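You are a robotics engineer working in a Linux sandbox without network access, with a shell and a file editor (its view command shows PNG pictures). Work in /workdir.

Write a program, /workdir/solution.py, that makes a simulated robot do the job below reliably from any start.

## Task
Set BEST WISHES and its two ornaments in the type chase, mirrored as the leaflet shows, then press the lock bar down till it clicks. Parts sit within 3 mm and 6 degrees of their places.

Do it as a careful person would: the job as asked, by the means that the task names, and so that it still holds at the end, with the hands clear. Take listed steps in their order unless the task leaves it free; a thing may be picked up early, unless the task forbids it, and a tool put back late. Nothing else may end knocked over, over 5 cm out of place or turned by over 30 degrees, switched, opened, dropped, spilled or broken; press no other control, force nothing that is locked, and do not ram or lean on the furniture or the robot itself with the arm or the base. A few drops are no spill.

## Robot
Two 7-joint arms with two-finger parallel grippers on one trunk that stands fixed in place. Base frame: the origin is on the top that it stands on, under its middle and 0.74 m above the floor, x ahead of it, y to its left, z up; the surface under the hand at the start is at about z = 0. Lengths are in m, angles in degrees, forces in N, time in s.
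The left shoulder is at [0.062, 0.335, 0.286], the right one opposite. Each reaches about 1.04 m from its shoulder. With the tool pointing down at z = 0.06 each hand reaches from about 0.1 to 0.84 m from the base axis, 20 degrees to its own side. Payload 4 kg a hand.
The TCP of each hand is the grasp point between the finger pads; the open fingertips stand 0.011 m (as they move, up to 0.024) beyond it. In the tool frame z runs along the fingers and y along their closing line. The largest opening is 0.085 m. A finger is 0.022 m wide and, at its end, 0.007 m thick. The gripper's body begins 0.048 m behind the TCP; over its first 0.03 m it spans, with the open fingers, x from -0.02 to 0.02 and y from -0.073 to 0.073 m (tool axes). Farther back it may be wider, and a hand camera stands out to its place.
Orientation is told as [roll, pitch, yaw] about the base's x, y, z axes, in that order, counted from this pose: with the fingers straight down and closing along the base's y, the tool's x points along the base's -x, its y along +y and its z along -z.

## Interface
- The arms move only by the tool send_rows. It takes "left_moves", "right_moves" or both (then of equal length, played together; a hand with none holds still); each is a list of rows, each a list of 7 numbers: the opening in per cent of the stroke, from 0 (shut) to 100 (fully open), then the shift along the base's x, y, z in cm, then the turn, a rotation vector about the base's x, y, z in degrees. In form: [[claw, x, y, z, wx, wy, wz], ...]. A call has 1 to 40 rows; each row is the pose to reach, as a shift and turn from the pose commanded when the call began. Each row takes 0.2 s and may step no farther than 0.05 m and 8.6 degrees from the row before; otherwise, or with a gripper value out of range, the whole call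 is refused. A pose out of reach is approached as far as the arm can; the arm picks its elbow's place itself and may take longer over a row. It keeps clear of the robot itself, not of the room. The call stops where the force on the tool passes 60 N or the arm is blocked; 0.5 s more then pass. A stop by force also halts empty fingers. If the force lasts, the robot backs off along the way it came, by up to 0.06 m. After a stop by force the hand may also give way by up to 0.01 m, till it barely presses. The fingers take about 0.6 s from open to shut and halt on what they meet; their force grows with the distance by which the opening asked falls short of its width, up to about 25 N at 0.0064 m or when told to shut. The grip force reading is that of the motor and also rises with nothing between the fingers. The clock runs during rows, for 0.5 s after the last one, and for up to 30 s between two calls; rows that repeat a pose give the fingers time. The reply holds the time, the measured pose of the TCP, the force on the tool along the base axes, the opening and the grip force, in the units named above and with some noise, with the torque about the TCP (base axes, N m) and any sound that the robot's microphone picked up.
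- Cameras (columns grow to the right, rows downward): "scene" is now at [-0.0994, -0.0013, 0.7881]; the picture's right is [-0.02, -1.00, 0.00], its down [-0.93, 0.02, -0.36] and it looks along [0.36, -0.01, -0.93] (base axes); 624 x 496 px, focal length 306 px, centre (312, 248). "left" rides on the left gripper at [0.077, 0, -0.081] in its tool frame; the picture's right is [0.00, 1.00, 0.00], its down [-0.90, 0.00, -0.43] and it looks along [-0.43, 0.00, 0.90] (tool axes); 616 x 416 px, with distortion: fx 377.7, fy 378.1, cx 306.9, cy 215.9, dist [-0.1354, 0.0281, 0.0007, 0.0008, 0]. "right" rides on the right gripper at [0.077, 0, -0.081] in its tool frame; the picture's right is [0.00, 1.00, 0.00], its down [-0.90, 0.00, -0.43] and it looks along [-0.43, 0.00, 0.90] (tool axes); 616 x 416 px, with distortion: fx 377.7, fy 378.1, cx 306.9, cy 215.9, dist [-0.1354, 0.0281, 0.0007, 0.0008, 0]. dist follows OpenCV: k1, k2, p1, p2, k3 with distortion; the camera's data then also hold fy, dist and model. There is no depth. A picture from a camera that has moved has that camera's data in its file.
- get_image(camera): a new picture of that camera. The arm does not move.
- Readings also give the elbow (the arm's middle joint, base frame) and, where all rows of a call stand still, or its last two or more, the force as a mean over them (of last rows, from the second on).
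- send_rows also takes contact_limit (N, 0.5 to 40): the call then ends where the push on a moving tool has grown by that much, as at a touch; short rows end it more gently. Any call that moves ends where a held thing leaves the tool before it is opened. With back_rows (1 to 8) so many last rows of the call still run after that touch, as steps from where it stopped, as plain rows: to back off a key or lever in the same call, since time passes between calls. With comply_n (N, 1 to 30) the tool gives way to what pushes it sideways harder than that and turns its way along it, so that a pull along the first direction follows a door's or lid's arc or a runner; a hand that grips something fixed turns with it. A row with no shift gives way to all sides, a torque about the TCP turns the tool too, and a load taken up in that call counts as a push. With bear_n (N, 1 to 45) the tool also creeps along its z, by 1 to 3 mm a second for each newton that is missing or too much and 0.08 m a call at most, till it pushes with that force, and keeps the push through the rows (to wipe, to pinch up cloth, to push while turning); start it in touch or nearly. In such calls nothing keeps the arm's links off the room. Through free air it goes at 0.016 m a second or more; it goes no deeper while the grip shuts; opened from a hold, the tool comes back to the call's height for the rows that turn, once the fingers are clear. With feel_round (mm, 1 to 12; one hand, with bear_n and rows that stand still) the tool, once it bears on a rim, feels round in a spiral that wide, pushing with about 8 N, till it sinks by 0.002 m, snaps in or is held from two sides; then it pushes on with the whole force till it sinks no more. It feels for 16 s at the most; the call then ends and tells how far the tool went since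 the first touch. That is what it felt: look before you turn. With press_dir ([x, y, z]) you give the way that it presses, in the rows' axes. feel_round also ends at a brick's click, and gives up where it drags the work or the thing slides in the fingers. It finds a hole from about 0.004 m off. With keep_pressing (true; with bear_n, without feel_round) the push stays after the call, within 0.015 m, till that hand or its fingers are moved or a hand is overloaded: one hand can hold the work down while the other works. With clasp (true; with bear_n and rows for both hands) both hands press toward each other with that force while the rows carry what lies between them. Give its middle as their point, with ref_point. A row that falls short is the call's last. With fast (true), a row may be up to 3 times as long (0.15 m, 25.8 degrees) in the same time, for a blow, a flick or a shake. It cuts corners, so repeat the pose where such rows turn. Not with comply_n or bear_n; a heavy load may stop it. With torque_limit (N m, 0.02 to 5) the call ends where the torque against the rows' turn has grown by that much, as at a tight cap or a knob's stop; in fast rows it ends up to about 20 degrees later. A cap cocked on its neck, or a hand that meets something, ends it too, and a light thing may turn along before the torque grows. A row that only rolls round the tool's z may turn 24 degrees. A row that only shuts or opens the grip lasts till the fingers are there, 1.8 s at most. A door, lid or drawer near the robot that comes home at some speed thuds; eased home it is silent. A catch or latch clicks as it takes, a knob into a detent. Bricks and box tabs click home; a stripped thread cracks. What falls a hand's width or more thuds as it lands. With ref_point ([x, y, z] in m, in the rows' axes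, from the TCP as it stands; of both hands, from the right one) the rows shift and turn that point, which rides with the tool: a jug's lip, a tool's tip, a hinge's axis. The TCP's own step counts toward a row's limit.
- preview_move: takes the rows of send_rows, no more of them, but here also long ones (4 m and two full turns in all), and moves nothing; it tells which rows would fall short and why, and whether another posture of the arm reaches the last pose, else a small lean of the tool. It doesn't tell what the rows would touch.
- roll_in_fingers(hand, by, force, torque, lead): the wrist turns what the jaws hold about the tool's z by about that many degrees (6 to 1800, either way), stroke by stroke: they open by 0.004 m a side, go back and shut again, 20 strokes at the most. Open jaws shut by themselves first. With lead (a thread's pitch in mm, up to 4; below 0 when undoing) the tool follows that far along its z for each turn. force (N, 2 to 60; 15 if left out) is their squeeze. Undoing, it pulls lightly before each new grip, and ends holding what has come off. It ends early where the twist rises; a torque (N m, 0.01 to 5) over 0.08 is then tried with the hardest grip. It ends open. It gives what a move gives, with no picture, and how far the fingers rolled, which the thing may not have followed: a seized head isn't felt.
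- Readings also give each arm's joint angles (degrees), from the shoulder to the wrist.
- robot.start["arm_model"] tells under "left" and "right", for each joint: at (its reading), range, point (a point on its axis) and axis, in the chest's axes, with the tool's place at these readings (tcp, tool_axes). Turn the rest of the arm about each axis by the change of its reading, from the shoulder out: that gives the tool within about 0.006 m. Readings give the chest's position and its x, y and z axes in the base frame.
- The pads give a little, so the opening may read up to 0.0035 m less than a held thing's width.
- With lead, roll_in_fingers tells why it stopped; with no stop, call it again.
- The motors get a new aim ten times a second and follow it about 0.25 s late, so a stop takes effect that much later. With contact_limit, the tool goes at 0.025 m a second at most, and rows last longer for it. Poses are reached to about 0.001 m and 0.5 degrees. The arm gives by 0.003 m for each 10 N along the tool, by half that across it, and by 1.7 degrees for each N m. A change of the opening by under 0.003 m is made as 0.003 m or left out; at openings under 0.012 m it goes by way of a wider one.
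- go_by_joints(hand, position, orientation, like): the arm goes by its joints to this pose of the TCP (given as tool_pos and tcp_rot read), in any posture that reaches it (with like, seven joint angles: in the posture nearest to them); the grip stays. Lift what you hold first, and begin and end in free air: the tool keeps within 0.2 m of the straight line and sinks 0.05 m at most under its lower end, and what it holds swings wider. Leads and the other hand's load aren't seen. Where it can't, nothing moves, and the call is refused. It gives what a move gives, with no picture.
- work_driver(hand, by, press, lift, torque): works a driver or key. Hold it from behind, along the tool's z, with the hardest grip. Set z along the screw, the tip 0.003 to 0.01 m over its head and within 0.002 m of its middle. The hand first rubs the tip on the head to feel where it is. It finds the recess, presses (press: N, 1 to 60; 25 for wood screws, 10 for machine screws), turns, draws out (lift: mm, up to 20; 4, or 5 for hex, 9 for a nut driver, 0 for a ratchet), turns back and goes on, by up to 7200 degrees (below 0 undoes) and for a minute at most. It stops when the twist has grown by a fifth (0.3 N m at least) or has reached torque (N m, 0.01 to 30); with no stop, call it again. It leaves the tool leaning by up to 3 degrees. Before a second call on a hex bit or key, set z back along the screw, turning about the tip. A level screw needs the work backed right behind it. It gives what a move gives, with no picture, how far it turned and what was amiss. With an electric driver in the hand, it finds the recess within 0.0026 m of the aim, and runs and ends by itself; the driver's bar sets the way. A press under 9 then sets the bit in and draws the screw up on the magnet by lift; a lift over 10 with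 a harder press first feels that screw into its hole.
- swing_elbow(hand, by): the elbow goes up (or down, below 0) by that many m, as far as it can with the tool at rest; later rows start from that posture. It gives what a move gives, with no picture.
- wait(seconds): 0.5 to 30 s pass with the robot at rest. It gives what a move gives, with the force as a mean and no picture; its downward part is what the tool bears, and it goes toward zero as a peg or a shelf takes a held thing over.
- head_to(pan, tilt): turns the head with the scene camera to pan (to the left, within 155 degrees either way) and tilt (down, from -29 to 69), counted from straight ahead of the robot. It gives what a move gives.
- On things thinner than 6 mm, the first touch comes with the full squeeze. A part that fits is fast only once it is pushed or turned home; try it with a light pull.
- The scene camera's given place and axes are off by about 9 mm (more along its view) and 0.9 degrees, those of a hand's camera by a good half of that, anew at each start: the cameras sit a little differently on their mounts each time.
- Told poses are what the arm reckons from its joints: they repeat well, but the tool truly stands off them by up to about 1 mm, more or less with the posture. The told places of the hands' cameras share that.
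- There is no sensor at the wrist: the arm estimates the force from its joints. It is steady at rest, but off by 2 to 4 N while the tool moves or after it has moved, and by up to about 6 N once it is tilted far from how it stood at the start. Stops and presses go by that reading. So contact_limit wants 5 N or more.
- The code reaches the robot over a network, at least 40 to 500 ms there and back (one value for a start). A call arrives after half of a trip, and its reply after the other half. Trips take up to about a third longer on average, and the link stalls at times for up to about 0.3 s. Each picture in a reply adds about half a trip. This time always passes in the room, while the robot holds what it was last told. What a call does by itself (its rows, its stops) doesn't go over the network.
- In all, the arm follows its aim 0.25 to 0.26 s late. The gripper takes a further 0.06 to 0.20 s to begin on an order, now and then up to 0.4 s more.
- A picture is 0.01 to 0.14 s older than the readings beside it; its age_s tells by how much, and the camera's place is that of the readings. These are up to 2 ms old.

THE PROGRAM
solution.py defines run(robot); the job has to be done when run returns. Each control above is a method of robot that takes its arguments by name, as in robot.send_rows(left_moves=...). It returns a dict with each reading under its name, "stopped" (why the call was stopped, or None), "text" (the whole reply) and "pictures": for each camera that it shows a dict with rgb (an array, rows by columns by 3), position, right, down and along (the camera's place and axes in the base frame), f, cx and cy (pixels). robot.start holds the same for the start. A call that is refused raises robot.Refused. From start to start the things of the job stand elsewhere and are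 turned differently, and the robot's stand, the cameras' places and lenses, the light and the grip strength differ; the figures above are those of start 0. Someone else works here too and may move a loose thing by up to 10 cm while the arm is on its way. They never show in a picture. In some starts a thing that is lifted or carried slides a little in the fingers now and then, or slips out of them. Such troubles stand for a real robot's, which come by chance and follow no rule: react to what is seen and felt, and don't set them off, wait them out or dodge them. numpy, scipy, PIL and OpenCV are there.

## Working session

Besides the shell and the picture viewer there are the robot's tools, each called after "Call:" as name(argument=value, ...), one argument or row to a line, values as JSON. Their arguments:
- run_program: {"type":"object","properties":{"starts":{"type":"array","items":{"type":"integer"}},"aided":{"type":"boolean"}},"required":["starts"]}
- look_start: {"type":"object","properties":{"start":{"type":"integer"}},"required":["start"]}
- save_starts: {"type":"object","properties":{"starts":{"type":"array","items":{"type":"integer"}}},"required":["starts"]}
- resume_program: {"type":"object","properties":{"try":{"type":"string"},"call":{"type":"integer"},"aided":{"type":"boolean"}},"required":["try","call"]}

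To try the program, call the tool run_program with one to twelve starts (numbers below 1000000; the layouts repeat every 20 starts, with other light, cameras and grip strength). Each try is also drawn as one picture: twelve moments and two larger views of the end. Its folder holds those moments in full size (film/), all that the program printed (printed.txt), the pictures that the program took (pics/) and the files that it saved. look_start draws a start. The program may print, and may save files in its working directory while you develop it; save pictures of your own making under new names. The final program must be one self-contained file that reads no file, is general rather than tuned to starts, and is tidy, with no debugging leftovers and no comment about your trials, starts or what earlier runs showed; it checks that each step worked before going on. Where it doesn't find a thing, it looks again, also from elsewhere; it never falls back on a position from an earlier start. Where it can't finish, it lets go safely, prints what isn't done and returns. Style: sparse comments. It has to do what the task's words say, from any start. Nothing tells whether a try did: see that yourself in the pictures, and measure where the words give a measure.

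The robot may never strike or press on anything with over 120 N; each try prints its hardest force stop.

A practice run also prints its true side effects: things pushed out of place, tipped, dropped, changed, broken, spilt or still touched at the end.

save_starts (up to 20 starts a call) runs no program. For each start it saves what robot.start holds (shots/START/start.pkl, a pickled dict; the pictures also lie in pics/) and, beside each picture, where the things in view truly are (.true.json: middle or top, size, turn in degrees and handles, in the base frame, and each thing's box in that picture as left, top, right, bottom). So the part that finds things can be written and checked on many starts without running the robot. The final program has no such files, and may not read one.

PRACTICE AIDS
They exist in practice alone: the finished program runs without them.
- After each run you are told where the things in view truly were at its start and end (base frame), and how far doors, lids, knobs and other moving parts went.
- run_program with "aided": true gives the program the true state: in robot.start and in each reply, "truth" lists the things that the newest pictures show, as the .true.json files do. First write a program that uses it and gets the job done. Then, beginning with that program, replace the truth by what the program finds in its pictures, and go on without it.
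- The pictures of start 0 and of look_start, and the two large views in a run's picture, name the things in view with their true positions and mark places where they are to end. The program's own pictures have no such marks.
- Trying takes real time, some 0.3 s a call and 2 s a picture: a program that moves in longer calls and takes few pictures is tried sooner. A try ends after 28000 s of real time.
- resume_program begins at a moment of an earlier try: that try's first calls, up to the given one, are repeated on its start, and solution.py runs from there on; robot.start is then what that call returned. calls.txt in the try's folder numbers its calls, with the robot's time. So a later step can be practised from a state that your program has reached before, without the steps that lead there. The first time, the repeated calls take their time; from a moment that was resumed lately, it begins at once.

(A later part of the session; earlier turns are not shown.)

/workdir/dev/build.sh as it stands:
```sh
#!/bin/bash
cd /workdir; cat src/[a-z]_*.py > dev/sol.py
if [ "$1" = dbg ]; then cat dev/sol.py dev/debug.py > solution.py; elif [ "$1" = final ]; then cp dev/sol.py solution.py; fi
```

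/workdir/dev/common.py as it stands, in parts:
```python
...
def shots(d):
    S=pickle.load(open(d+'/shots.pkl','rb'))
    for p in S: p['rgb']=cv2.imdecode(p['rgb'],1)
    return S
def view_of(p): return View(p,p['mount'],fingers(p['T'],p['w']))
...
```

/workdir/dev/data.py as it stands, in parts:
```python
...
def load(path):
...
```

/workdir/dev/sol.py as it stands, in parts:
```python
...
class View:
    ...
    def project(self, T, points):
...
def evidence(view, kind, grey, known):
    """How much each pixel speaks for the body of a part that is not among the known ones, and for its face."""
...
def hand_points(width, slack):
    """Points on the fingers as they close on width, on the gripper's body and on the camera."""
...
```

View /workdir/runs/012_start1/film.png

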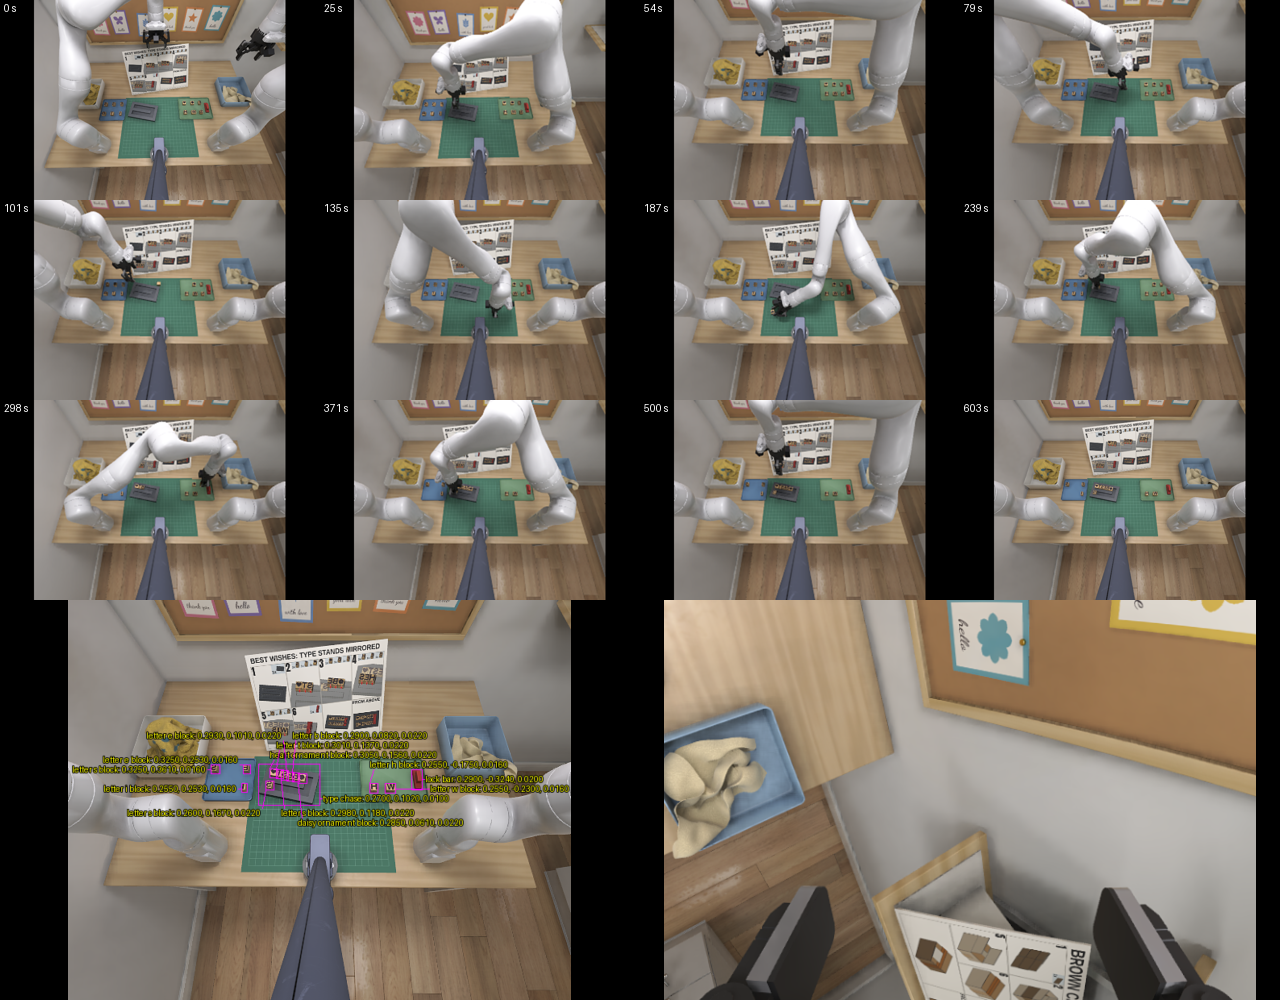

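```bash
cd /workdir; ls runs/012_start1/film; grep -n -i "leant" runs/012_start1/calls.txt | cut -c1-400 | head; sed -n 1,5p runs/012_start1/calls.txt | cut -c1-300; grep "leant" runs/012_start1/log.txt | cut -c1-500; cat dev/side.py
```

```text
00_0s.png
01_25s.png
02_54s.png
03_79s.png
04_101s.png
05_135s.png
06_187s.png
07_239s.png
08_298s.png
09_371s.png
10_500s.png
11_603s.png
1 1.9 s send_rows
2 4.6 s go_by_joints
3 6.0 s send_rows
4 19.2 s go_by_joints
5 19.3 s get_image
   448 examine<seek<h (316.0 477.6 93.3|-79.2 t24.0) n11 e [  1.  -28.4   3.3] F [-0.1  1.4 -1. ] w85.0 ['the left forearm leant on something, up to 50 N', 'hardest press of base, trunk or arm so far: 49 N', 'stops so far: 1', 'stopped in row 10 (left hand): the arm was blocked (forearm on something outside); the commanded pose is now t']
   456 examine<seek<h (314.0 475.6 93.3|-78.5 t23.8) n11 e [ -1.  -30.4   3.3] F [0.8 1.1 0.2] w85.0 ['the left forearm leant on something, up to 45 N', 'hardest press of base, trunk or arm so far: 49 N', 'stops so far: 2', 'stopped in row 10 (left hand): the arm was blocked (forearm on something outside); the commanded pose is now t']
   459 look_down_on<seek<h (248.0 301.0 120.7|-82.4 t21.7) n15 e [118.  311.  -49.3] F [-0.1  0.8 -1.1] w85.0 ['left hand out of reach, approached as far as the arm can: row 6 (row 6: joint 4 at its end (1 is at the should', 'the left forearm leant on something, up to 8 N', 'hardest press of base, trunk or arm so far: 49 N', 'stops so far: 2']
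   520 look_down_on<seek<h (224.6 282.9 169.8|-90.4 t17.6) n17 e [ -45.4 -187.1   -0.2] F [ 0.1 -0.4  0.3] w85.0 ['the left upper arm leant on something, up to 50 N', 'hardest press of base, trunk or arm so far: 49 N', 'stops so far: 3', 'stopped in row 13 (left hand): the arm was blocked (upper arm on something outside); the commanded pose is now']
   526 look_down_on<seek<h (212.2 307.2 169.3|-90.9 t16.6) n7 e [  82.2 -162.8   -0.7] F [1.  0.1 0.8] w85.0 ['the left upper arm leant on something, up to 67 N', 'hardest press of base, trunk or arm so far: 63 N', 'stops so far: 4', 'stopped in row 3 (left hand): the arm was blocked (upper arm on something outside); the commanded pose is now ']

_cal = Job.calibrate
def _cal2(self):
    _cal(self)
    if self.arm.name == 'right':
        self.robot.head_to(pan=0, tilt=40); self.arm.go(pose(300, 0, 420, FACING) @ self.arm.tool(), opening=41)
        p = self.robot.get_image(camera='scene')['pictures']['scene']; _pk.dump((p, self.arm.pose), open('side.pkl', 'wb')); self.robot.head_to(pan=0, tilt=68)
Job.calibrate = _cal2
```

```bash
cd /workdir; for d in runs/012_start{1,2,10}; do grep PREVIEW $d/log.txt | sed -E 's/ +PREVIEW //; s/\(1 is at the shoulder\)//' | cut -c1-220; done | sort | uniq -c | sort -rn | head -40; for d in runs/012_start{1,2,10}; do grep -c PREVIEW $d/log.txt; done
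```

```text
      1 (261.2 263.1 63.2|30.9 t30.0) (110.6 -98.9 29.9|165.0 t40.0) right hand would fall short: row 5, 6 (row 5: the arm would meet the robot's body; short by 0.087 m and 32.0 degrees; no clear posture reaches the last pose fr
      1 (261.2 263.1 63.2|30.9 t30.0) (110.0 -104.1 29.9|180.0 t40.0) right hand would fall short: row 5, 6 (row 5: the arm would meet the robot's body; short by 0.086 m and 33.0 degrees; another posture of the arm reaches the l
      1 (254.5 259.1 59.0|30.9 t40.0) (110.5 -98.9 28.4|165.0 t40.0) right hand would fall short: row 5, 6 (row 5: the arm would meet the robot's body; short by 0.085 m and 31.0 degrees; no clear posture reaches the last pose fr
      1 (254.5 259.1 59.0|30.9 t40.0) (109.8 -104.1 28.4|180.0 t40.0) right hand would fall short: row 5, 6 (row 5: the arm would meet the robot's body; short by 0.085 m and 33.0 degrees; another posture of the arm reaches the l
      1 (245.9 253.9 56.0|30.9 t50.0) (107.8 -98.2 29.5|165.0 t40.0) right hand would fall short: row 5, 6 (row 5: the arm would meet the robot's body; short by 0.087 m and 33.0 degrees; no clear posture reaches the last pose fr
      1 (245.9 253.9 56.0|30.9 t50.0) (107.0 -104.1 29.5|180.0 t40.0) right hand would fall short: row 5, 6 (row 5: the arm would meet the robot's body; short by 0.083 m and 33.0 degrees; another posture of the arm reaches the l
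      1 (239.2 -81.1 59.9|177.1 t20.0) (112.3 -99.4 30.6|-15.0 t50.0) left hand would fall short: row 5, 6 (row 5: the arm would meet the robot's body; short by 0.041 m and 52.0 degrees; another posture of the arm reaches the la
      1 (239.2 -81.1 59.9|177.1 t20.0) (111.6 -104.1 30.6|0.0 t50.0) left hand would fall short: row 5, 6 (row 5: the arm would meet the robot's body; short by 0.052 m and 69.0 degrees; another posture of the arm reaches the las
      1 (236.4 -81.0 59.2|-2.9 t30.0) (110.7 -109.3 29.8|-165.0 t40.0) left hand would fall short: row 5, 6 (row 5: joint 6, 7 at its end ; short by 0.011 m and 13.0 degrees; another posture of the arm reaches the last pose)
      1 (192.5 190.4 53.7|104.9 t49.3) (130.0 109.8 41.8|90.0 t20.0) right hand would fall short: row 1, 2, 3, 4, 5 (row 1: the arm would meet the other arm; short by 0.04 m and 21.0 degrees; another posture of the arm reaches t
      1 (192.5 190.4 53.7|104.9 t49.3) (127.1 110.2 41.8|75.0 t20.0) right hand would fall short: row 1, 2, 3, 4, 5 (row 1: the arm would meet the other arm; short by 0.04 m and 21.0 degrees; another posture of the arm reaches t
      1 (189.3 -69.6 50.4|-104.7 t40.0) (130.0 -118.7 29.1|-90.0 t40.0) left hand would fall short: row 5, 6 (row 5: the arm would meet the other arm; short by 0.006 m and 8.0 degrees; no clear posture reaches the last pose from
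      1 (189.3 -69.6 50.4|-104.7 t40.0) (126.2 -118.2 29.1|-105.0 t40.0) left hand would fall short: row 5, 6 (row 5: the arm would meet the other arm; short by 0.009 m and 12.0 degrees; no clear posture reaches the last pose fr
      1 (180.8 34.1 77.3|59.4 t37.6) (101.6 -104.1 29.9|0.0 t50.0) right hand would fall short: row 5, 6 (row 5: the arm would meet the robot's body; short by 0.064 m and 40.0 degrees; another posture of the arm reaches the last
      1 (180.1 -128.7 52.2|-90.5 t30.0) (115.0 -100.1 26.6|-15.0 t50.0) left hand would fall short: row 5, 6 (row 5: the arm would meet the robot's body; short by 0.021 m and 32.0 degrees; another posture of the arm reaches the 
      1 (180.0 -137.9 50.6|-90.5 t40.0) (111.8 -99.3 27.3|-15.0 t50.0) left hand would fall short: row 5, 6 (row 5: the arm would meet the robot's body; short by 0.021 m and 32.0 degrees; another posture of the arm reaches the l
      1 (180.0 -137.9 50.6|-90.5 t40.0) (111.2 -104.1 27.3|0.0 t50.0) left hand would fall short: row 5 (row 5: the arm would meet the robot's body; short by 0.013 m and 21.0 degrees; another posture of the arm reaches the last 
      1 (177.5 -117.9 56.4|-104.4 t20.0) (115.1 -100.1 28.1|-15.0 t50.0) left hand would fall short: row 5, 6 (row 5: the arm would meet the robot's body; short by 0.021 m and 34.0 degrees; another posture of the arm reaches the
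      1 (175.7 -125.0 52.9|-104.4 t30.0) (114.9 -100.1 26.6|-15.0 t50.0) left hand would fall short: row 2, 5, 6 (row 2: the arm would meet the other arm; short by 0.036 m and 0.0 degrees; another posture of the arm reaches the 
      1 (175.7 -125.0 52.9|-104.4 t30.0) (114.4 -104.1 26.6|0.0 t50.0) left hand would fall short: row 2 (row 2: the arm would meet the other arm; short by 0.036 m and 0.0 degrees; another posture of the arm reaches the last pos
      1 (174.7 -125.2 55.4|-104.7 t30.0) (184.6 -87.1 26.1|-105.0 t50.0) left hand would fall short: row 2, 3 (row 2: the arm would meet the other arm; short by 0.023 m and 0.0 degrees; another posture of the arm reaches the las
      1 (173.4 -133.9 51.4|-104.4 t40.0) (111.8 -99.3 27.3|-15.0 t50.0) left hand would fall short: row 1, 2, 3, 4, 5, 6 (row 1: the arm would meet the other arm; short by 0.006 m and 13.0 degrees; another posture of the arm rea
      1 (173.4 -133.9 51.4|-104.4 t40.0) (111.2 -104.1 27.3|0.0 t50.0) left hand would fall short: row 1, 2, 3, 4, 5 (row 1: the arm would meet the other arm; short by 0.006 m and 13.0 degrees; another posture of the arm reaches
      1 (172.9 -132.1 50.4|-104.7 t40.0) (230.0 -104.5 29.1|-90.0 t40.0) left hand would fall short: row 1, 2, 3, 4, 5 (row 1: the arm would meet the other arm; short by 0.006 m and 14.0 degrees; another posture of the arm reach
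      1 (172.9 -132.1 50.4|-104.7 t40.0) (133.8 -90.0 29.1|-105.0 t40.0) left hand would fall short: row 1, 2, 3, 4, 5 (row 1: the arm would meet the other arm; short by 0.006 m and 14.0 degrees; another posture of the arm reach
      1 (149.7 -92.6 50.6|165.3 t40.0) (234.6 -101.9 28.3|-105.0 t50.0) left hand would fall short: row 1, 2, 3, 4, 5 (row 1: the arm would meet the robot's body; short by 0.004 m and 15.0 degrees; another posture of the arm rea
      1 (149.7 -92.6 50.6|165.3 t40.0) (184.6 -86.9 28.3|-105.0 t50.0) left hand would fall short: row 1, 2, 3, 4, 5 (row 1: the arm would meet the robot's body; short by 0.004 m and 15.0 degrees; another posture of the arm reac
      1 (149.7 -92.6 50.6|-14.7 t40.0) (130.0 -119.0 32.7|-90.0 t40.0) left hand would fall short: row 1, 2, 3, 4, 5, 6 (row 1: the arm would meet the robot's body; short by 0.01 m and 8.0 degrees; no clear posture reaches the l
      1 (149.7 -92.6 50.6|-14.7 t40.0) (126.2 -118.4 32.7|-105.0 t40.0) left hand would fall short: row 1, 2, 3, 4, 5, 6 (row 1: the arm would meet the robot's body; short by 0.01 m and 8.0 degrees; no clear posture reaches the 
      1 (143.6 -91.0 44.4|-14.7 t50.0) (130.0 -118.9 31.3|-90.0 t40.0) left hand would fall short: row 1, 2, 3, 4, 5, 6 (row 1: the arm would meet the robot's body; short by 0.021 m and 16.0 degrees; no clear posture reaches the
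      1 (143.6 -91.0 44.4|-14.7 t50.0) (126.2 -118.4 31.3|-105.0 t40.0) left hand would fall short: row 1, 2, 3, 4, 5, 6 (row 1: the arm would meet the robot's body; short by 0.021 m and 16.0 degrees; no clear posture reaches th
      1 (131.0 -60.8 54.1|-89.1 t50.0) (105.4 -10.8 32.5|-15.0 t40.0) left hand would fall short: row 1, 2, 3, 4, 5, 6 (row 1: the arm would meet the other arm; short by 0.029 m and 6.0 degrees; no clear posture reaches the last
      1 (131.0 -60.8 54.1|-89.1 t50.0) (104.5 -17.4 32.5|0.0 t40.0) left hand would fall short: row 1, 2, 3, 4, 5, 6 (row 1: the arm would meet the other arm; short by 0.029 m and 6.0 degrees; no clear posture reaches the last p
      1 (130.9 -52.3 50.6|-89.1 t40.0) (111.9 -12.5 27.3|-15.0 t50.0) left hand would fall short: row 5, 6 (row 5: the arm would meet the robot's body; short by 0.01 m and 36.0 degrees; no clear posture reaches the last pose fro
      1 (130.9 -52.3 50.6|-89.1 t40.0) (111.2 -17.4 27.3|0.0 t50.0) left hand would fall short: row 5, 6 (row 5: the arm would meet the robot's body; short by 0.011 m and 45.0 degrees; no clear posture reaches the last pose from
      1 (130.7 -43.1 52.1|-89.1 t30.0) (115.0 -13.3 26.6|-15.0 t50.0) left hand would fall short: row 5, 6 (row 5: the arm would meet the robot's body; short by 0.008 m and 35.0 degrees; no clear posture reaches the last pose fr
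      1 (130.7 -43.1 52.1|-89.1 t30.0) (114.5 -17.4 26.6|0.0 t50.0) left hand would fall short: row 5, 6 (row 5: the arm would meet the robot's body; short by 0.009 m and 49.0 degrees; no clear posture reaches the last pose from
      1 (130.6 -35.7 55.6|-89.1 t20.0) (115.2 -13.4 28.1|-15.0 t50.0) left hand would fall short: row 5, 6 (row 5: the arm would meet the robot's body; short by 0.007 m and 33.0 degrees; no clear posture reaches the last pose fr
      1 (130.6 -35.7 55.6|-89.1 t20.0) (114.6 -17.4 28.1|0.0 t50.0) left hand would fall short: row 5, 6 (row 5: the arm would meet the robot's body; short by 0.009 m and 50.0 degrees; no clear posture reaches the last pose from
      1 (130.4 -59.2 54.1|-89.8 t50.0) (105.4 -10.8 32.5|-15.0 t40.0) left hand would fall short: row 1, 2, 3, 4, 5, 6 (row 1: the arm would meet the other arm; short by 0.03 m and 6.0 degrees; no clear posture reaches the last 
0
33
64
```

```bash
cd /workdir; cat > dev/t14.py <<'E'
from common import *
p,T=pickle.load(open('/workdir/runs/012_start2/side.pkl','rb'))
v=View(p)
im=cv2.resize(p['rgb'],None,fx=4,fy=4,interpolation=cv2.INTER_CUBIC)
for uv in v.project(T,hand_points(41,0)): cv2.circle(im,tuple(np.round((uv+.5)*4-.5).astype(int)),1,(255,0,0),-1)
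c=((v.project(T,np.array([[0,0,-100.]]))[0])*4).astype(int)
cv2.imwrite('/workdir/dev/o.png',im[max(0,c[1]-450):c[1]+450,c[0]-500:c[0]+500,::-1])
E
cd dev && python t14.py
```

```text
(no output)
```

View /workdir/dev/o.png

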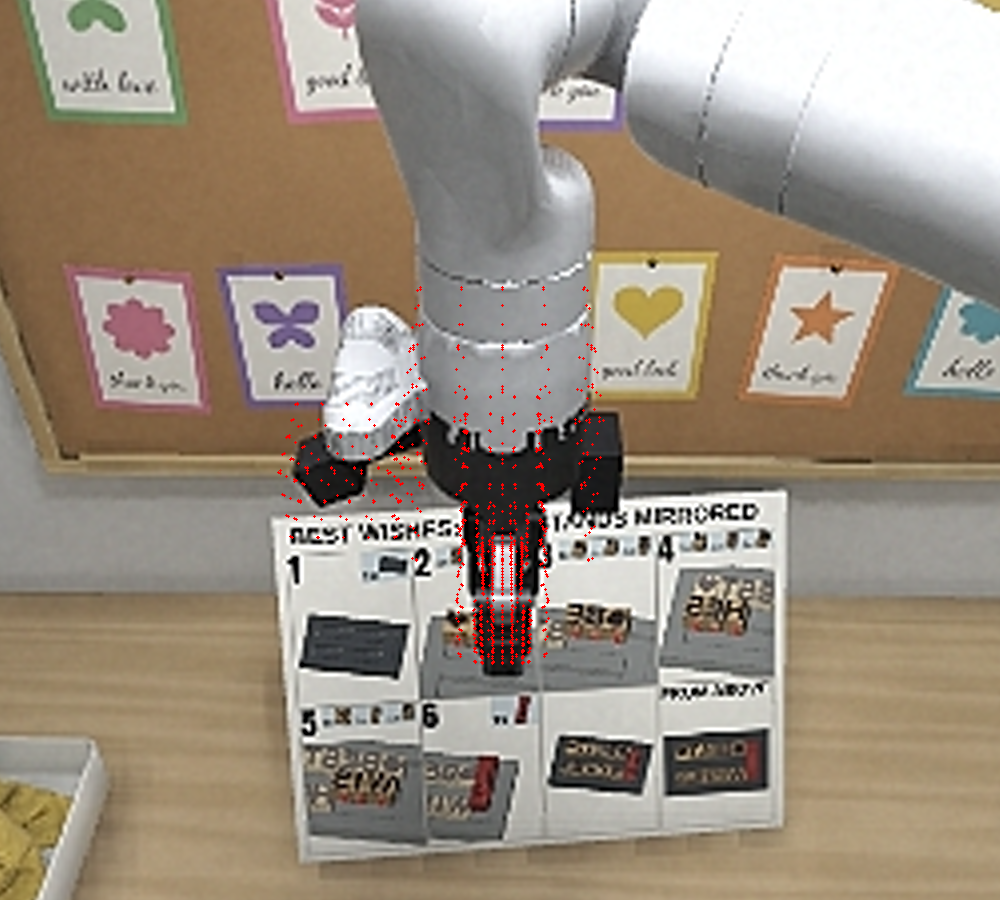

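```bash
cd /workdir; grep -E "^(DROP|EXAM|PLAN.*ROUND|GIVE)|TRUTH letter b|pic .* examine" runs/012_start10/log.txt | sed 's/examine<seek<h//' | awk '/pic/{printf "%s ", $2; next}{print}' | cut -c1-200 | tail -75; cat dev/t13.py
```

```text
DROP heart (270.2 -54.7 51.0|-87.9 t25.0)
DROP S (217.4 -117.9 43.5|-90.3 t0.0)
PLAN left span 25.0 opening 33.0 ROUNDABOUT (199.8 -147.7 38.0|-96.1 t0.0) -> (130.0 -17.4 35.8|-90.0 t0.0) part (130.0 -17.4 0.0|-90.0 t0.0)
DROP E (250.7 168.3 51.0|-87.7 t9.8)
41 42 43 44 EXAMINE E [286. 260.  15.] 4 views (282.3 269.6 9.4|143.1 t90.0) mid [285.7 258.6   9.4] score 2.48 agree 0.88
PLAN right span 25.0 opening 41.0 ROUNDABOUT (288.4 250.1 36.9|107.1 t30.0) -> (130.0 5.1 31.5|90.0 t40.0) part (130.0 -13.8 2.9|-90.0 t20.0)
DROP B (238.6 145.1 43.0|-86.9 t0.0)
   TRUTH letter b block [209. 174.  26.] foot 9.0 yaw -100.0 tilt 136
53 54 55 56 EXAMINE B [204.5 181.2  15. ] 4 views (214.0 175.3 34.2|-100.5 t135.6) mid [206.1 176.9  26. ] score 2.80 agree 0.98
PLAN right span 20.4 opening 31.4 ROUNDABOUT (194.3 178.8 42.7|168.9 t35.6) -> (130.0 -19.9 32.7|90.0 t10.0) part (130.0 -27.9 12.5|-180.0 t90.0)
   TRUTH letter b block [133. -19.  13.] foot 0.0 yaw 180.0 tilt 90
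59 60 61 EXAMINE B [130.4 -17.   15. ] 3 views (130.2 -6.5 12.2|179.5 t90.0) mid [130.1 -18.   12.2] score 1.79 agree 0.71
PLAN left span 20.4 opening 36.4 ROUNDABOUT (130.1 -18.0 32.7|-90.5 t0.0) -> (130.0 -18.4 33.0|-90.0 t0.0) part (130.0 -6.9 12.5|-180.0 t90.0)
   TRUTH letter b block [130. -19.  13.] foot 0.0 yaw 180.0 tilt 90
64 65 66 EXAMINE B [129.9 -20.7  15. ] 3 views (129.9 -29.7 12.4|0.1 t90.0) mid [129.9 -18.2  12.4] score 2.55 agree 1.00
PLAN right span 20.4 opening 36.4 ROUNDABOUT (129.9 -18.2 32.9|90.1 t0.0) -> (130.0 -16.4 33.0|90.0 t0.0) part (130.0 -27.9 12.5|0.0 t90.0)
69 70 71 EXAMINE B [130.5 -18.3  15. ] 3 views (130.4 -7.9 12.0|0.2 t90.0) mid [130.4 -19.4  12. ] score 1.81 agree 0.68
PLAN left span 20.4 opening 36.4 ROUNDABOUT (130.5 -35.1 30.7|-89.8 t40.0) -> (146.3 -8.0 27.3|-150.0 t50.0) part (130.0 -17.4 0.0|-60.0 t0.0)
74 75 76 EXAMINE B [130.2 -18.4  15. ] 3 views (130.6 -18.0 23.6|119.5 t180.0) mid [130.6 -18.   12.1] score 2.76 agree 1.00
PLAN left span 20.4 opening 36.4 ROUNDABOUT (146.9 -8.7 27.9|-150.5 t50.0) -> (130.0 -32.1 31.3|-90.0 t40.0) part (130.0 -27.9 12.5|-180.0 t90.0)
79 80 81 EXAMINE B [130.1 -15.8  15. ] 3 views (130.0 -27.4 12.6|0.4 t90.0) mid [129.9 -15.9  12.6] score 2.59 agree 1.00
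PLAN right span 20.4 opening 36.4 ROUNDABOUT (129.9 -15.9 33.1|90.4 t0.0) -> (130.0 -16.4 33.0|90.0 t0.0) part (130.0 -27.9 12.5|0.0 t90.0)
84 85 86 EXAMINE B [130.3 -17.5  15. ] 3 views (130.2 -6.7 11.9|-179.8 t90.0) mid [130.3 -18.2  11.9] score 1.77 agree 0.68
PLAN left span 20.4 opening 36.4 ROUNDABOUT (130.3 -18.2 32.4|-89.8 t0.0) -> (130.0 -18.4 33.0|-90.0 t0.0) part (130.0 -6.9 12.5|-180.0 t90.0)
   TRUTH letter b block [130. -16.  13.] foot 0.0 yaw 180.0 tilt 90
89 90 91 EXAMINE B [129.4 -18.3  15. ] 3 views (129.5 -27.5 12.6|-0.1 t90.0) mid [129.5 -16.   12.6] score 2.57 agree 1.00
PLAN right span 20.4 opening 36.4 ROUNDABOUT (129.5 -16.0 33.1|89.9 t0.0) -> (130.0 -16.4 33.0|90.0 t0.0) part (130.0 -27.9 12.5|0.0 t90.0)
94 95 96 EXAMINE B [130.6 -18.5  15. ] 3 views (130.2 -8.3 11.9|-179.1 t90.0) mid [130.4 -19.8  11.9] score 1.76 agree 0.68
PLAN left span 20.4 opening 36.4 ROUNDABOUT (130.4 -19.8 32.4|-89.1 t0.0) -> (130.0 -18.4 33.0|-90.0 t0.0) part (130.0 -6.9 12.5|-180.0 t90.0)
99 100 101 EXAMINE B [130.  -18.1  15. ] 3 views (129.7 -29.1 12.8|-0.4 t90.0) mid [129.8 -17.6  12.8] score 2.56 agree 1.00
PLAN right span 20.4 opening 36.4 ROUNDABOUT (129.8 -17.6 33.3|89.6 t0.0) -> (130.0 -16.4 33.0|90.0 t0.0) part (130.0 -27.9 12.5|0.0 t90.0)
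104 105 106 EXAMINE B [129.9 -18.1  15. ] 3 views (129.6 -7.1 11.9|-179.5 t90.0) mid [129.7 -18.6  11.9] score 1.84 agree 0.69
PLAN left span 20.4 opening 36.4 ROUNDABOUT (129.7 -18.6 32.4|-89.5 t0.0) -> (130.0 -18.4 33.0|-90.0 t0.0) part (130.0 -6.9 12.5|-180.0 t90.0)
109 110 111 EXAMINE B [130.1 -18.   15. ] 3 views (130.3 -29.0 12.8|-179.4 t90.0) mid [130.1 -17.5  12.8] score 2.56 agree 1.00
GIVE_UP
import sys,glob; sys.path.insert(0,'dev')
from common import *
def tilt(T): return np.degrees(np.arccos(np.clip(T[2,2],-1,1)))
rng=np.random.default_rng(1)
for s in eval(sys.argv[1]):
    C=pickle.load(open(f'dev/cases{s}.pkl','rb')); prev=[]
    for c in C:
        cen=np.array(c['truth']['centre'])*1e3; kind=c['kind']
        if any(norm(cen[:2]-T[:2,3])<5 for k,T in c['known']) or (s,kind)==(10,'S'): continue
        known=[b for k,T in c['known']+prev for b in solids(k,T)]
        V=[view_of(c['shots'][k]) for k in (1,2,3,4)]; M=[evidence(v,kind,c['grey'],known) for v in V]; out=[]; t0=time.time(); P=[]
        for n in range(3):
            sc,part=fit_any_way(kind,np.r_[cen[:2]+rng.normal(0,5,2),15],V,M,known+chase_solids(c['chase'])); P.append(part.pose)
            d=inv(P[0])@part.pose
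            out.append('%.2f/%.2f t%.0f%s'%(sc,part.agree,tilt(part.pose),'' if abs(d[0,0])>.98 and d[2,2]>.98 else ' DIFF'))
        prev.append((kind,part.pose))
        print(s,kind,c['truth']['tilt'],*out,'%.0fs'%((time.time()-t0)/3),sep=' | ',flush=True)
```

```bash
cd /workdir; dev/build.sh; cat dev/mont.py; cat > dev/t15.py <<'E'
from common import *
S=shots('/workdir/runs/012_start10')
ims=[]
for k in (59,60,61):
    p=S[k]; v=view_of(p); c=v.project(np.eye(4),np.array([[130,-18,12.]]))[0].astype(int)
    M=evidence(v,'B',p['grey'],[])[:,1:-1,1:-1]
    cr=lambda im: cv2.resize(im[c[1]-50:c[1]+50,c[0]-50:c[0]+50],None,fx=3,fy=3,interpolation=cv2.INTER_NEAREST)
    g=lambda m: np.repeat((m*127+128).clip(0,255).astype(np.uint8)[...,None],3,2)
    ims.append(np.hstack([cr(np.clip(v.rgb*1.5,0,255).astype(np.uint8)),cr(g(M[0])),cr(g(M[1]))]))
    print(p['grey'], v.rgb[c[1],c[0]-20:c[0]+20:4])
cv2.imwrite('o.png',np.vstack(ims)[...,::-1])
E
cd dev && python t15.py | tail -12
```

```text
import sys,pickle,cv2,numpy as np
def mont(ims,cols,out,scale=1):
    h=max(i.shape[0] for i in ims); w=max(i.shape[1] for i in ims)
    ims=[cv2.copyMakeBorder(i,0,h-i.shape[0],0,w-i.shape[1],0) for i in ims]
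    while len(ims)%cols: ims.append(np.zeros_like(ims[0]))
    im=np.vstack([np.hstack(ims[i:i+cols]) for i in range(0,len(ims),cols)])
    if scale!=1: im=cv2.resize(im,None,fx=scale,fy=scale,interpolation=cv2.INTER_AREA if scale<1 else cv2.INTER_CUBIC)
    cv2.imwrite(out,im[:,:,::-1])
if __name__=='__main__':
    S=pickle.load(open(sys.argv[1],'rb'))
    idx=eval(sys.argv[2])
    mont([list(S[i][1]['pictures'].values())[0]['rgb'] for i in idx],int(sys.argv[3]),'pics/o.png',float(sys.argv[4]) if len(sys.argv)>4 else 1)
 [139. 105.  67.]
 [143. 106.  67.]]
[58.91 56.77 56.26] [[ 90.  71.  42.]
 [116.  92.  58.]
 [147. 118.  81.]
 [155. 119.  81.]
 [156. 120.  79.]
 [157. 120.  80.]
 [157. 120.  80.]
 [156. 120.  78.]
 [158. 120.  80.]
 [158. 121.  79.]]
```

View /workdir/dev/o.png

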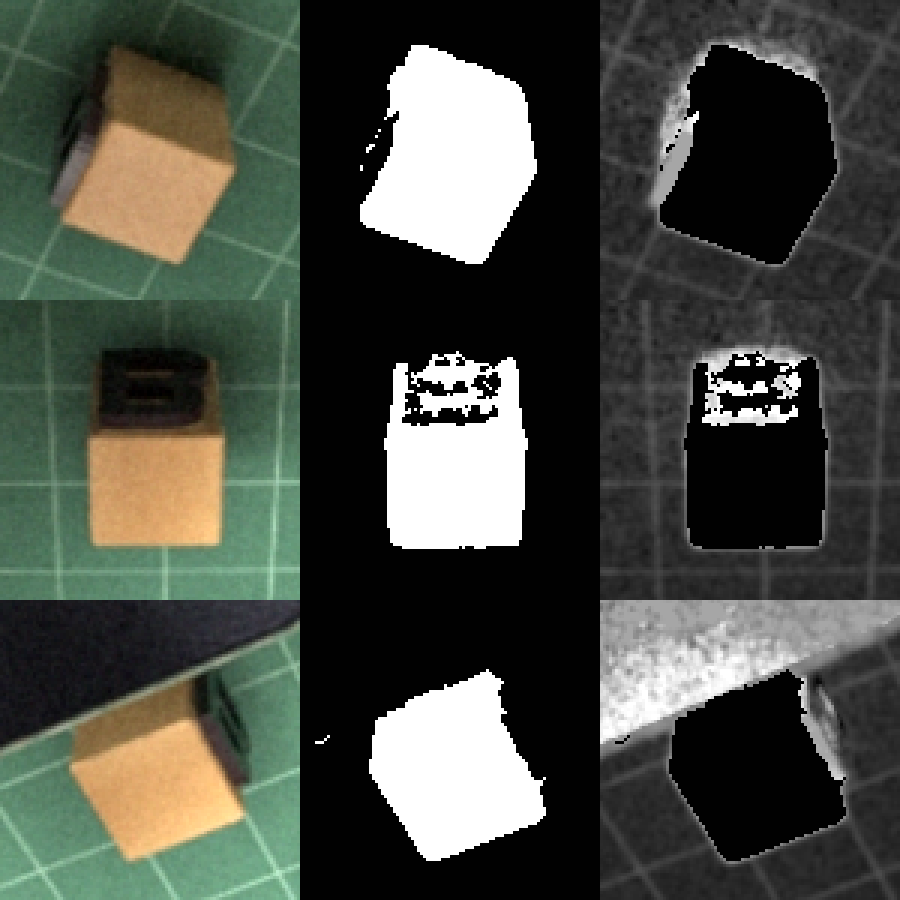

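```bash
cd /workdir; python - <<'E'
import json,glob,numpy as np
for s in range(20):
    f=sorted(glob.glob(f'shots/{s}/pics/*scene*.true.json'))
    if not f: print(s,'none'); continue
    J=json.load(open(f[0])); J=J if isinstance(J,list) else J.get('things',J)
    if s==0:
        for t in J:
            if 'block' not in t['name']: print(t)
    out=[]
    for t in J:
        if any(w in t['name'] for w in('leaf','chase','tub','bin','box')): out.append('%s %s %s y%s'%(t['name'][:8],np.round(np.array(t.get('centre',t.get('top')))*1e3),np.round(np.array(t.get('size',[0]))*1e3),t.get('yaw')))
    print(s,*out)
E
```

```text
{'name': 'type chase', 'centre': [0.217, 0.145, 0.01], 'size': [0.18, 0.11, 0.02], 'yaw': -98.0, 'tilt': 0, 'foot_top_z': [0.0, 0.02], 'box': [218, 221, 292, 269]}
{'name': 'lock bar', 'centre': [0.24, -0.274, 0.02], 'size': [0.022, 0.071, 0.032], 'yaw': -90.0, 'tilt': 0, 'foot_top_z': [0.004, 0.036], 'box': [404, 223, 416, 248]}
{'name': 'type leaflet', 'centre': [0.515, 0.066, 0.133], 'size': [0.42, 0.193, 0.265], 'yaw': -98.0, 'tilt': 0, 'foot_top_z': [0.0, 0.265], 'box': [197, 56, 373, 190]}
{'name': 'linen tub', 'centre': [0.35, -0.47, 0.035], 'size': [0.19, 0.21, 0.07], 'yaw': -90.0, 'tilt': 0, 'foot_top_z': [0.0, 0.07], 'box': [435, 157, 525, 234]}
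0 type cha [217. 145.  10.] [180. 110.  20.] y-98.0 type lea [515.  66. 133.] [420. 193. 265.] y-98.0 linen tu [ 350. -470.   35.] [190. 210.  70.] y-90.0
1 type cha [270. 102.  10.] [180. 110.  20.] y-102.0 type lea [533.   0. 133.] [420. 193. 265.] y-81.0
2 type cha [233.  49.  10.] [180. 110.  20.] y-104.0 type lea [496. -28. 133.] [420. 193. 265.] y-85.0 linen tu [ 350. -570.   35.] [190. 210.  70.] y-90.0
3 type cha [233.  84.  10.] [180. 110.  20.] y-62.0 type lea [505.   5. 133.] [420. 193. 265.] y-90.0
4 type cha [255.  99.  10.] [180. 110.  20.] y-86.0 type lea [570.   0. 133.] [420. 193. 265.] y-89.0
5 type cha [226. 163.  10.] [180. 110.  20.] y-90.0 type lea [521.  67. 133.] [420. 193. 265.] y-83.0 linen tu [ 350. -470.   35.] [190. 210.  70.] y-90.0
6 type cha [293.  94.  10.] [180. 110.  20.] y-82.0 type lea [534.  16. 133.] [420. 193. 265.] y-93.0 linen tu [ 400. -520.   35.] [190. 210.  70.] y-90.0
7 type cha [242. 158.  10.] [180. 110.  20.] y-97.0 type lea [490.  74. 133.] [420. 193. 265.] y-86.0 linen tu [ 350. -470.   35.] [190. 210.  70.] y-90.0
8 type cha [205. 155.  10.] [180. 110.  20.] y-98.0 type lea [501.  41. 133.] [420. 193. 265.] y-90.0 linen tu [ 350. -470.   35.] [190. 210.  70.] y-90.0
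9 type cha [205. 151.  10.] [180. 110.  20.] y-72.0 type lea [493.  57. 133.] [420. 193. 265.] y-89.0 linen tu [ 350. -470.   35.] [190. 210.  70.] y-90.0
10 type cha [224. 146.  10.] [180. 110.  20.] y-101.0 type lea [491.  47. 133.] [420. 193. 265.] y-83.0
11 type cha [268.  90.  10.] [180. 110.  20.] y-82.0 type lea [551.  -6. 133.] [420. 193. 265.] y-98.0 linen tu [ 400. -520.   35.] [190. 210.  70.] y-90.0
12 type cha [237. 151.  10.] [180. 110.  20.] y-97.0 type lea [505.  48. 133.] [420. 193. 265.] y-75.0 linen tu [ 350. -470.   35.] [190. 210.  70.] y-90.0
13 type cha [212. 103.  10.] [180. 110.  20.] y-86.0 type lea [516.  16. 133.] [420. 193. 265.] y-86.0 linen tu [ 350. -520.   35.] [190. 210.  70.] y-90.0
14 type cha [227. 138.  10.] [180. 110.  20.] y-95.0 linen tu [ 350. -470.   35.] [190. 210.  70.] y-90.0
15 type cha [220. 146.  10.] [180. 110.  20.] y-98.0 type lea [515.  59. 133.] [420. 193. 265.] y-87.0 linen tu [ 350. -470.   35.] [190. 210.  70.] y-90.0
16 type cha [263.  99.  10.] [180. 110.  20.] y-91.0 type lea [553.  -7. 133.] [420. 193. 265.] y-102.0 linen tu [ 400. -520.   35.] [190. 210.  70.] y-90.0
17 type cha [242. 146.  10.] [180. 110.  20.] y-94.0 type lea [519.  61. 133.] [420. 193. 265.] y-80.0 linen tu [ 350. -470.   35.] [190. 210.  70.] y-90.0
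18 type cha [263. 110.  10.] [180. 110.  20.] y-95.0 type lea [532.  20. 133.] [420. 193. 265.] y-101.0 linen tu [ 400. -520.   35.] [190. 210.  70.] y-90.0
19 type cha [297. 114.  10.] [180. 110.  20.] y-87.0 type lea [533.  14. 133.] [420. 193. 265.] y-93.0 linen tu [ 400. -520.   35.] [190. 210.  70.] y-90.0
```

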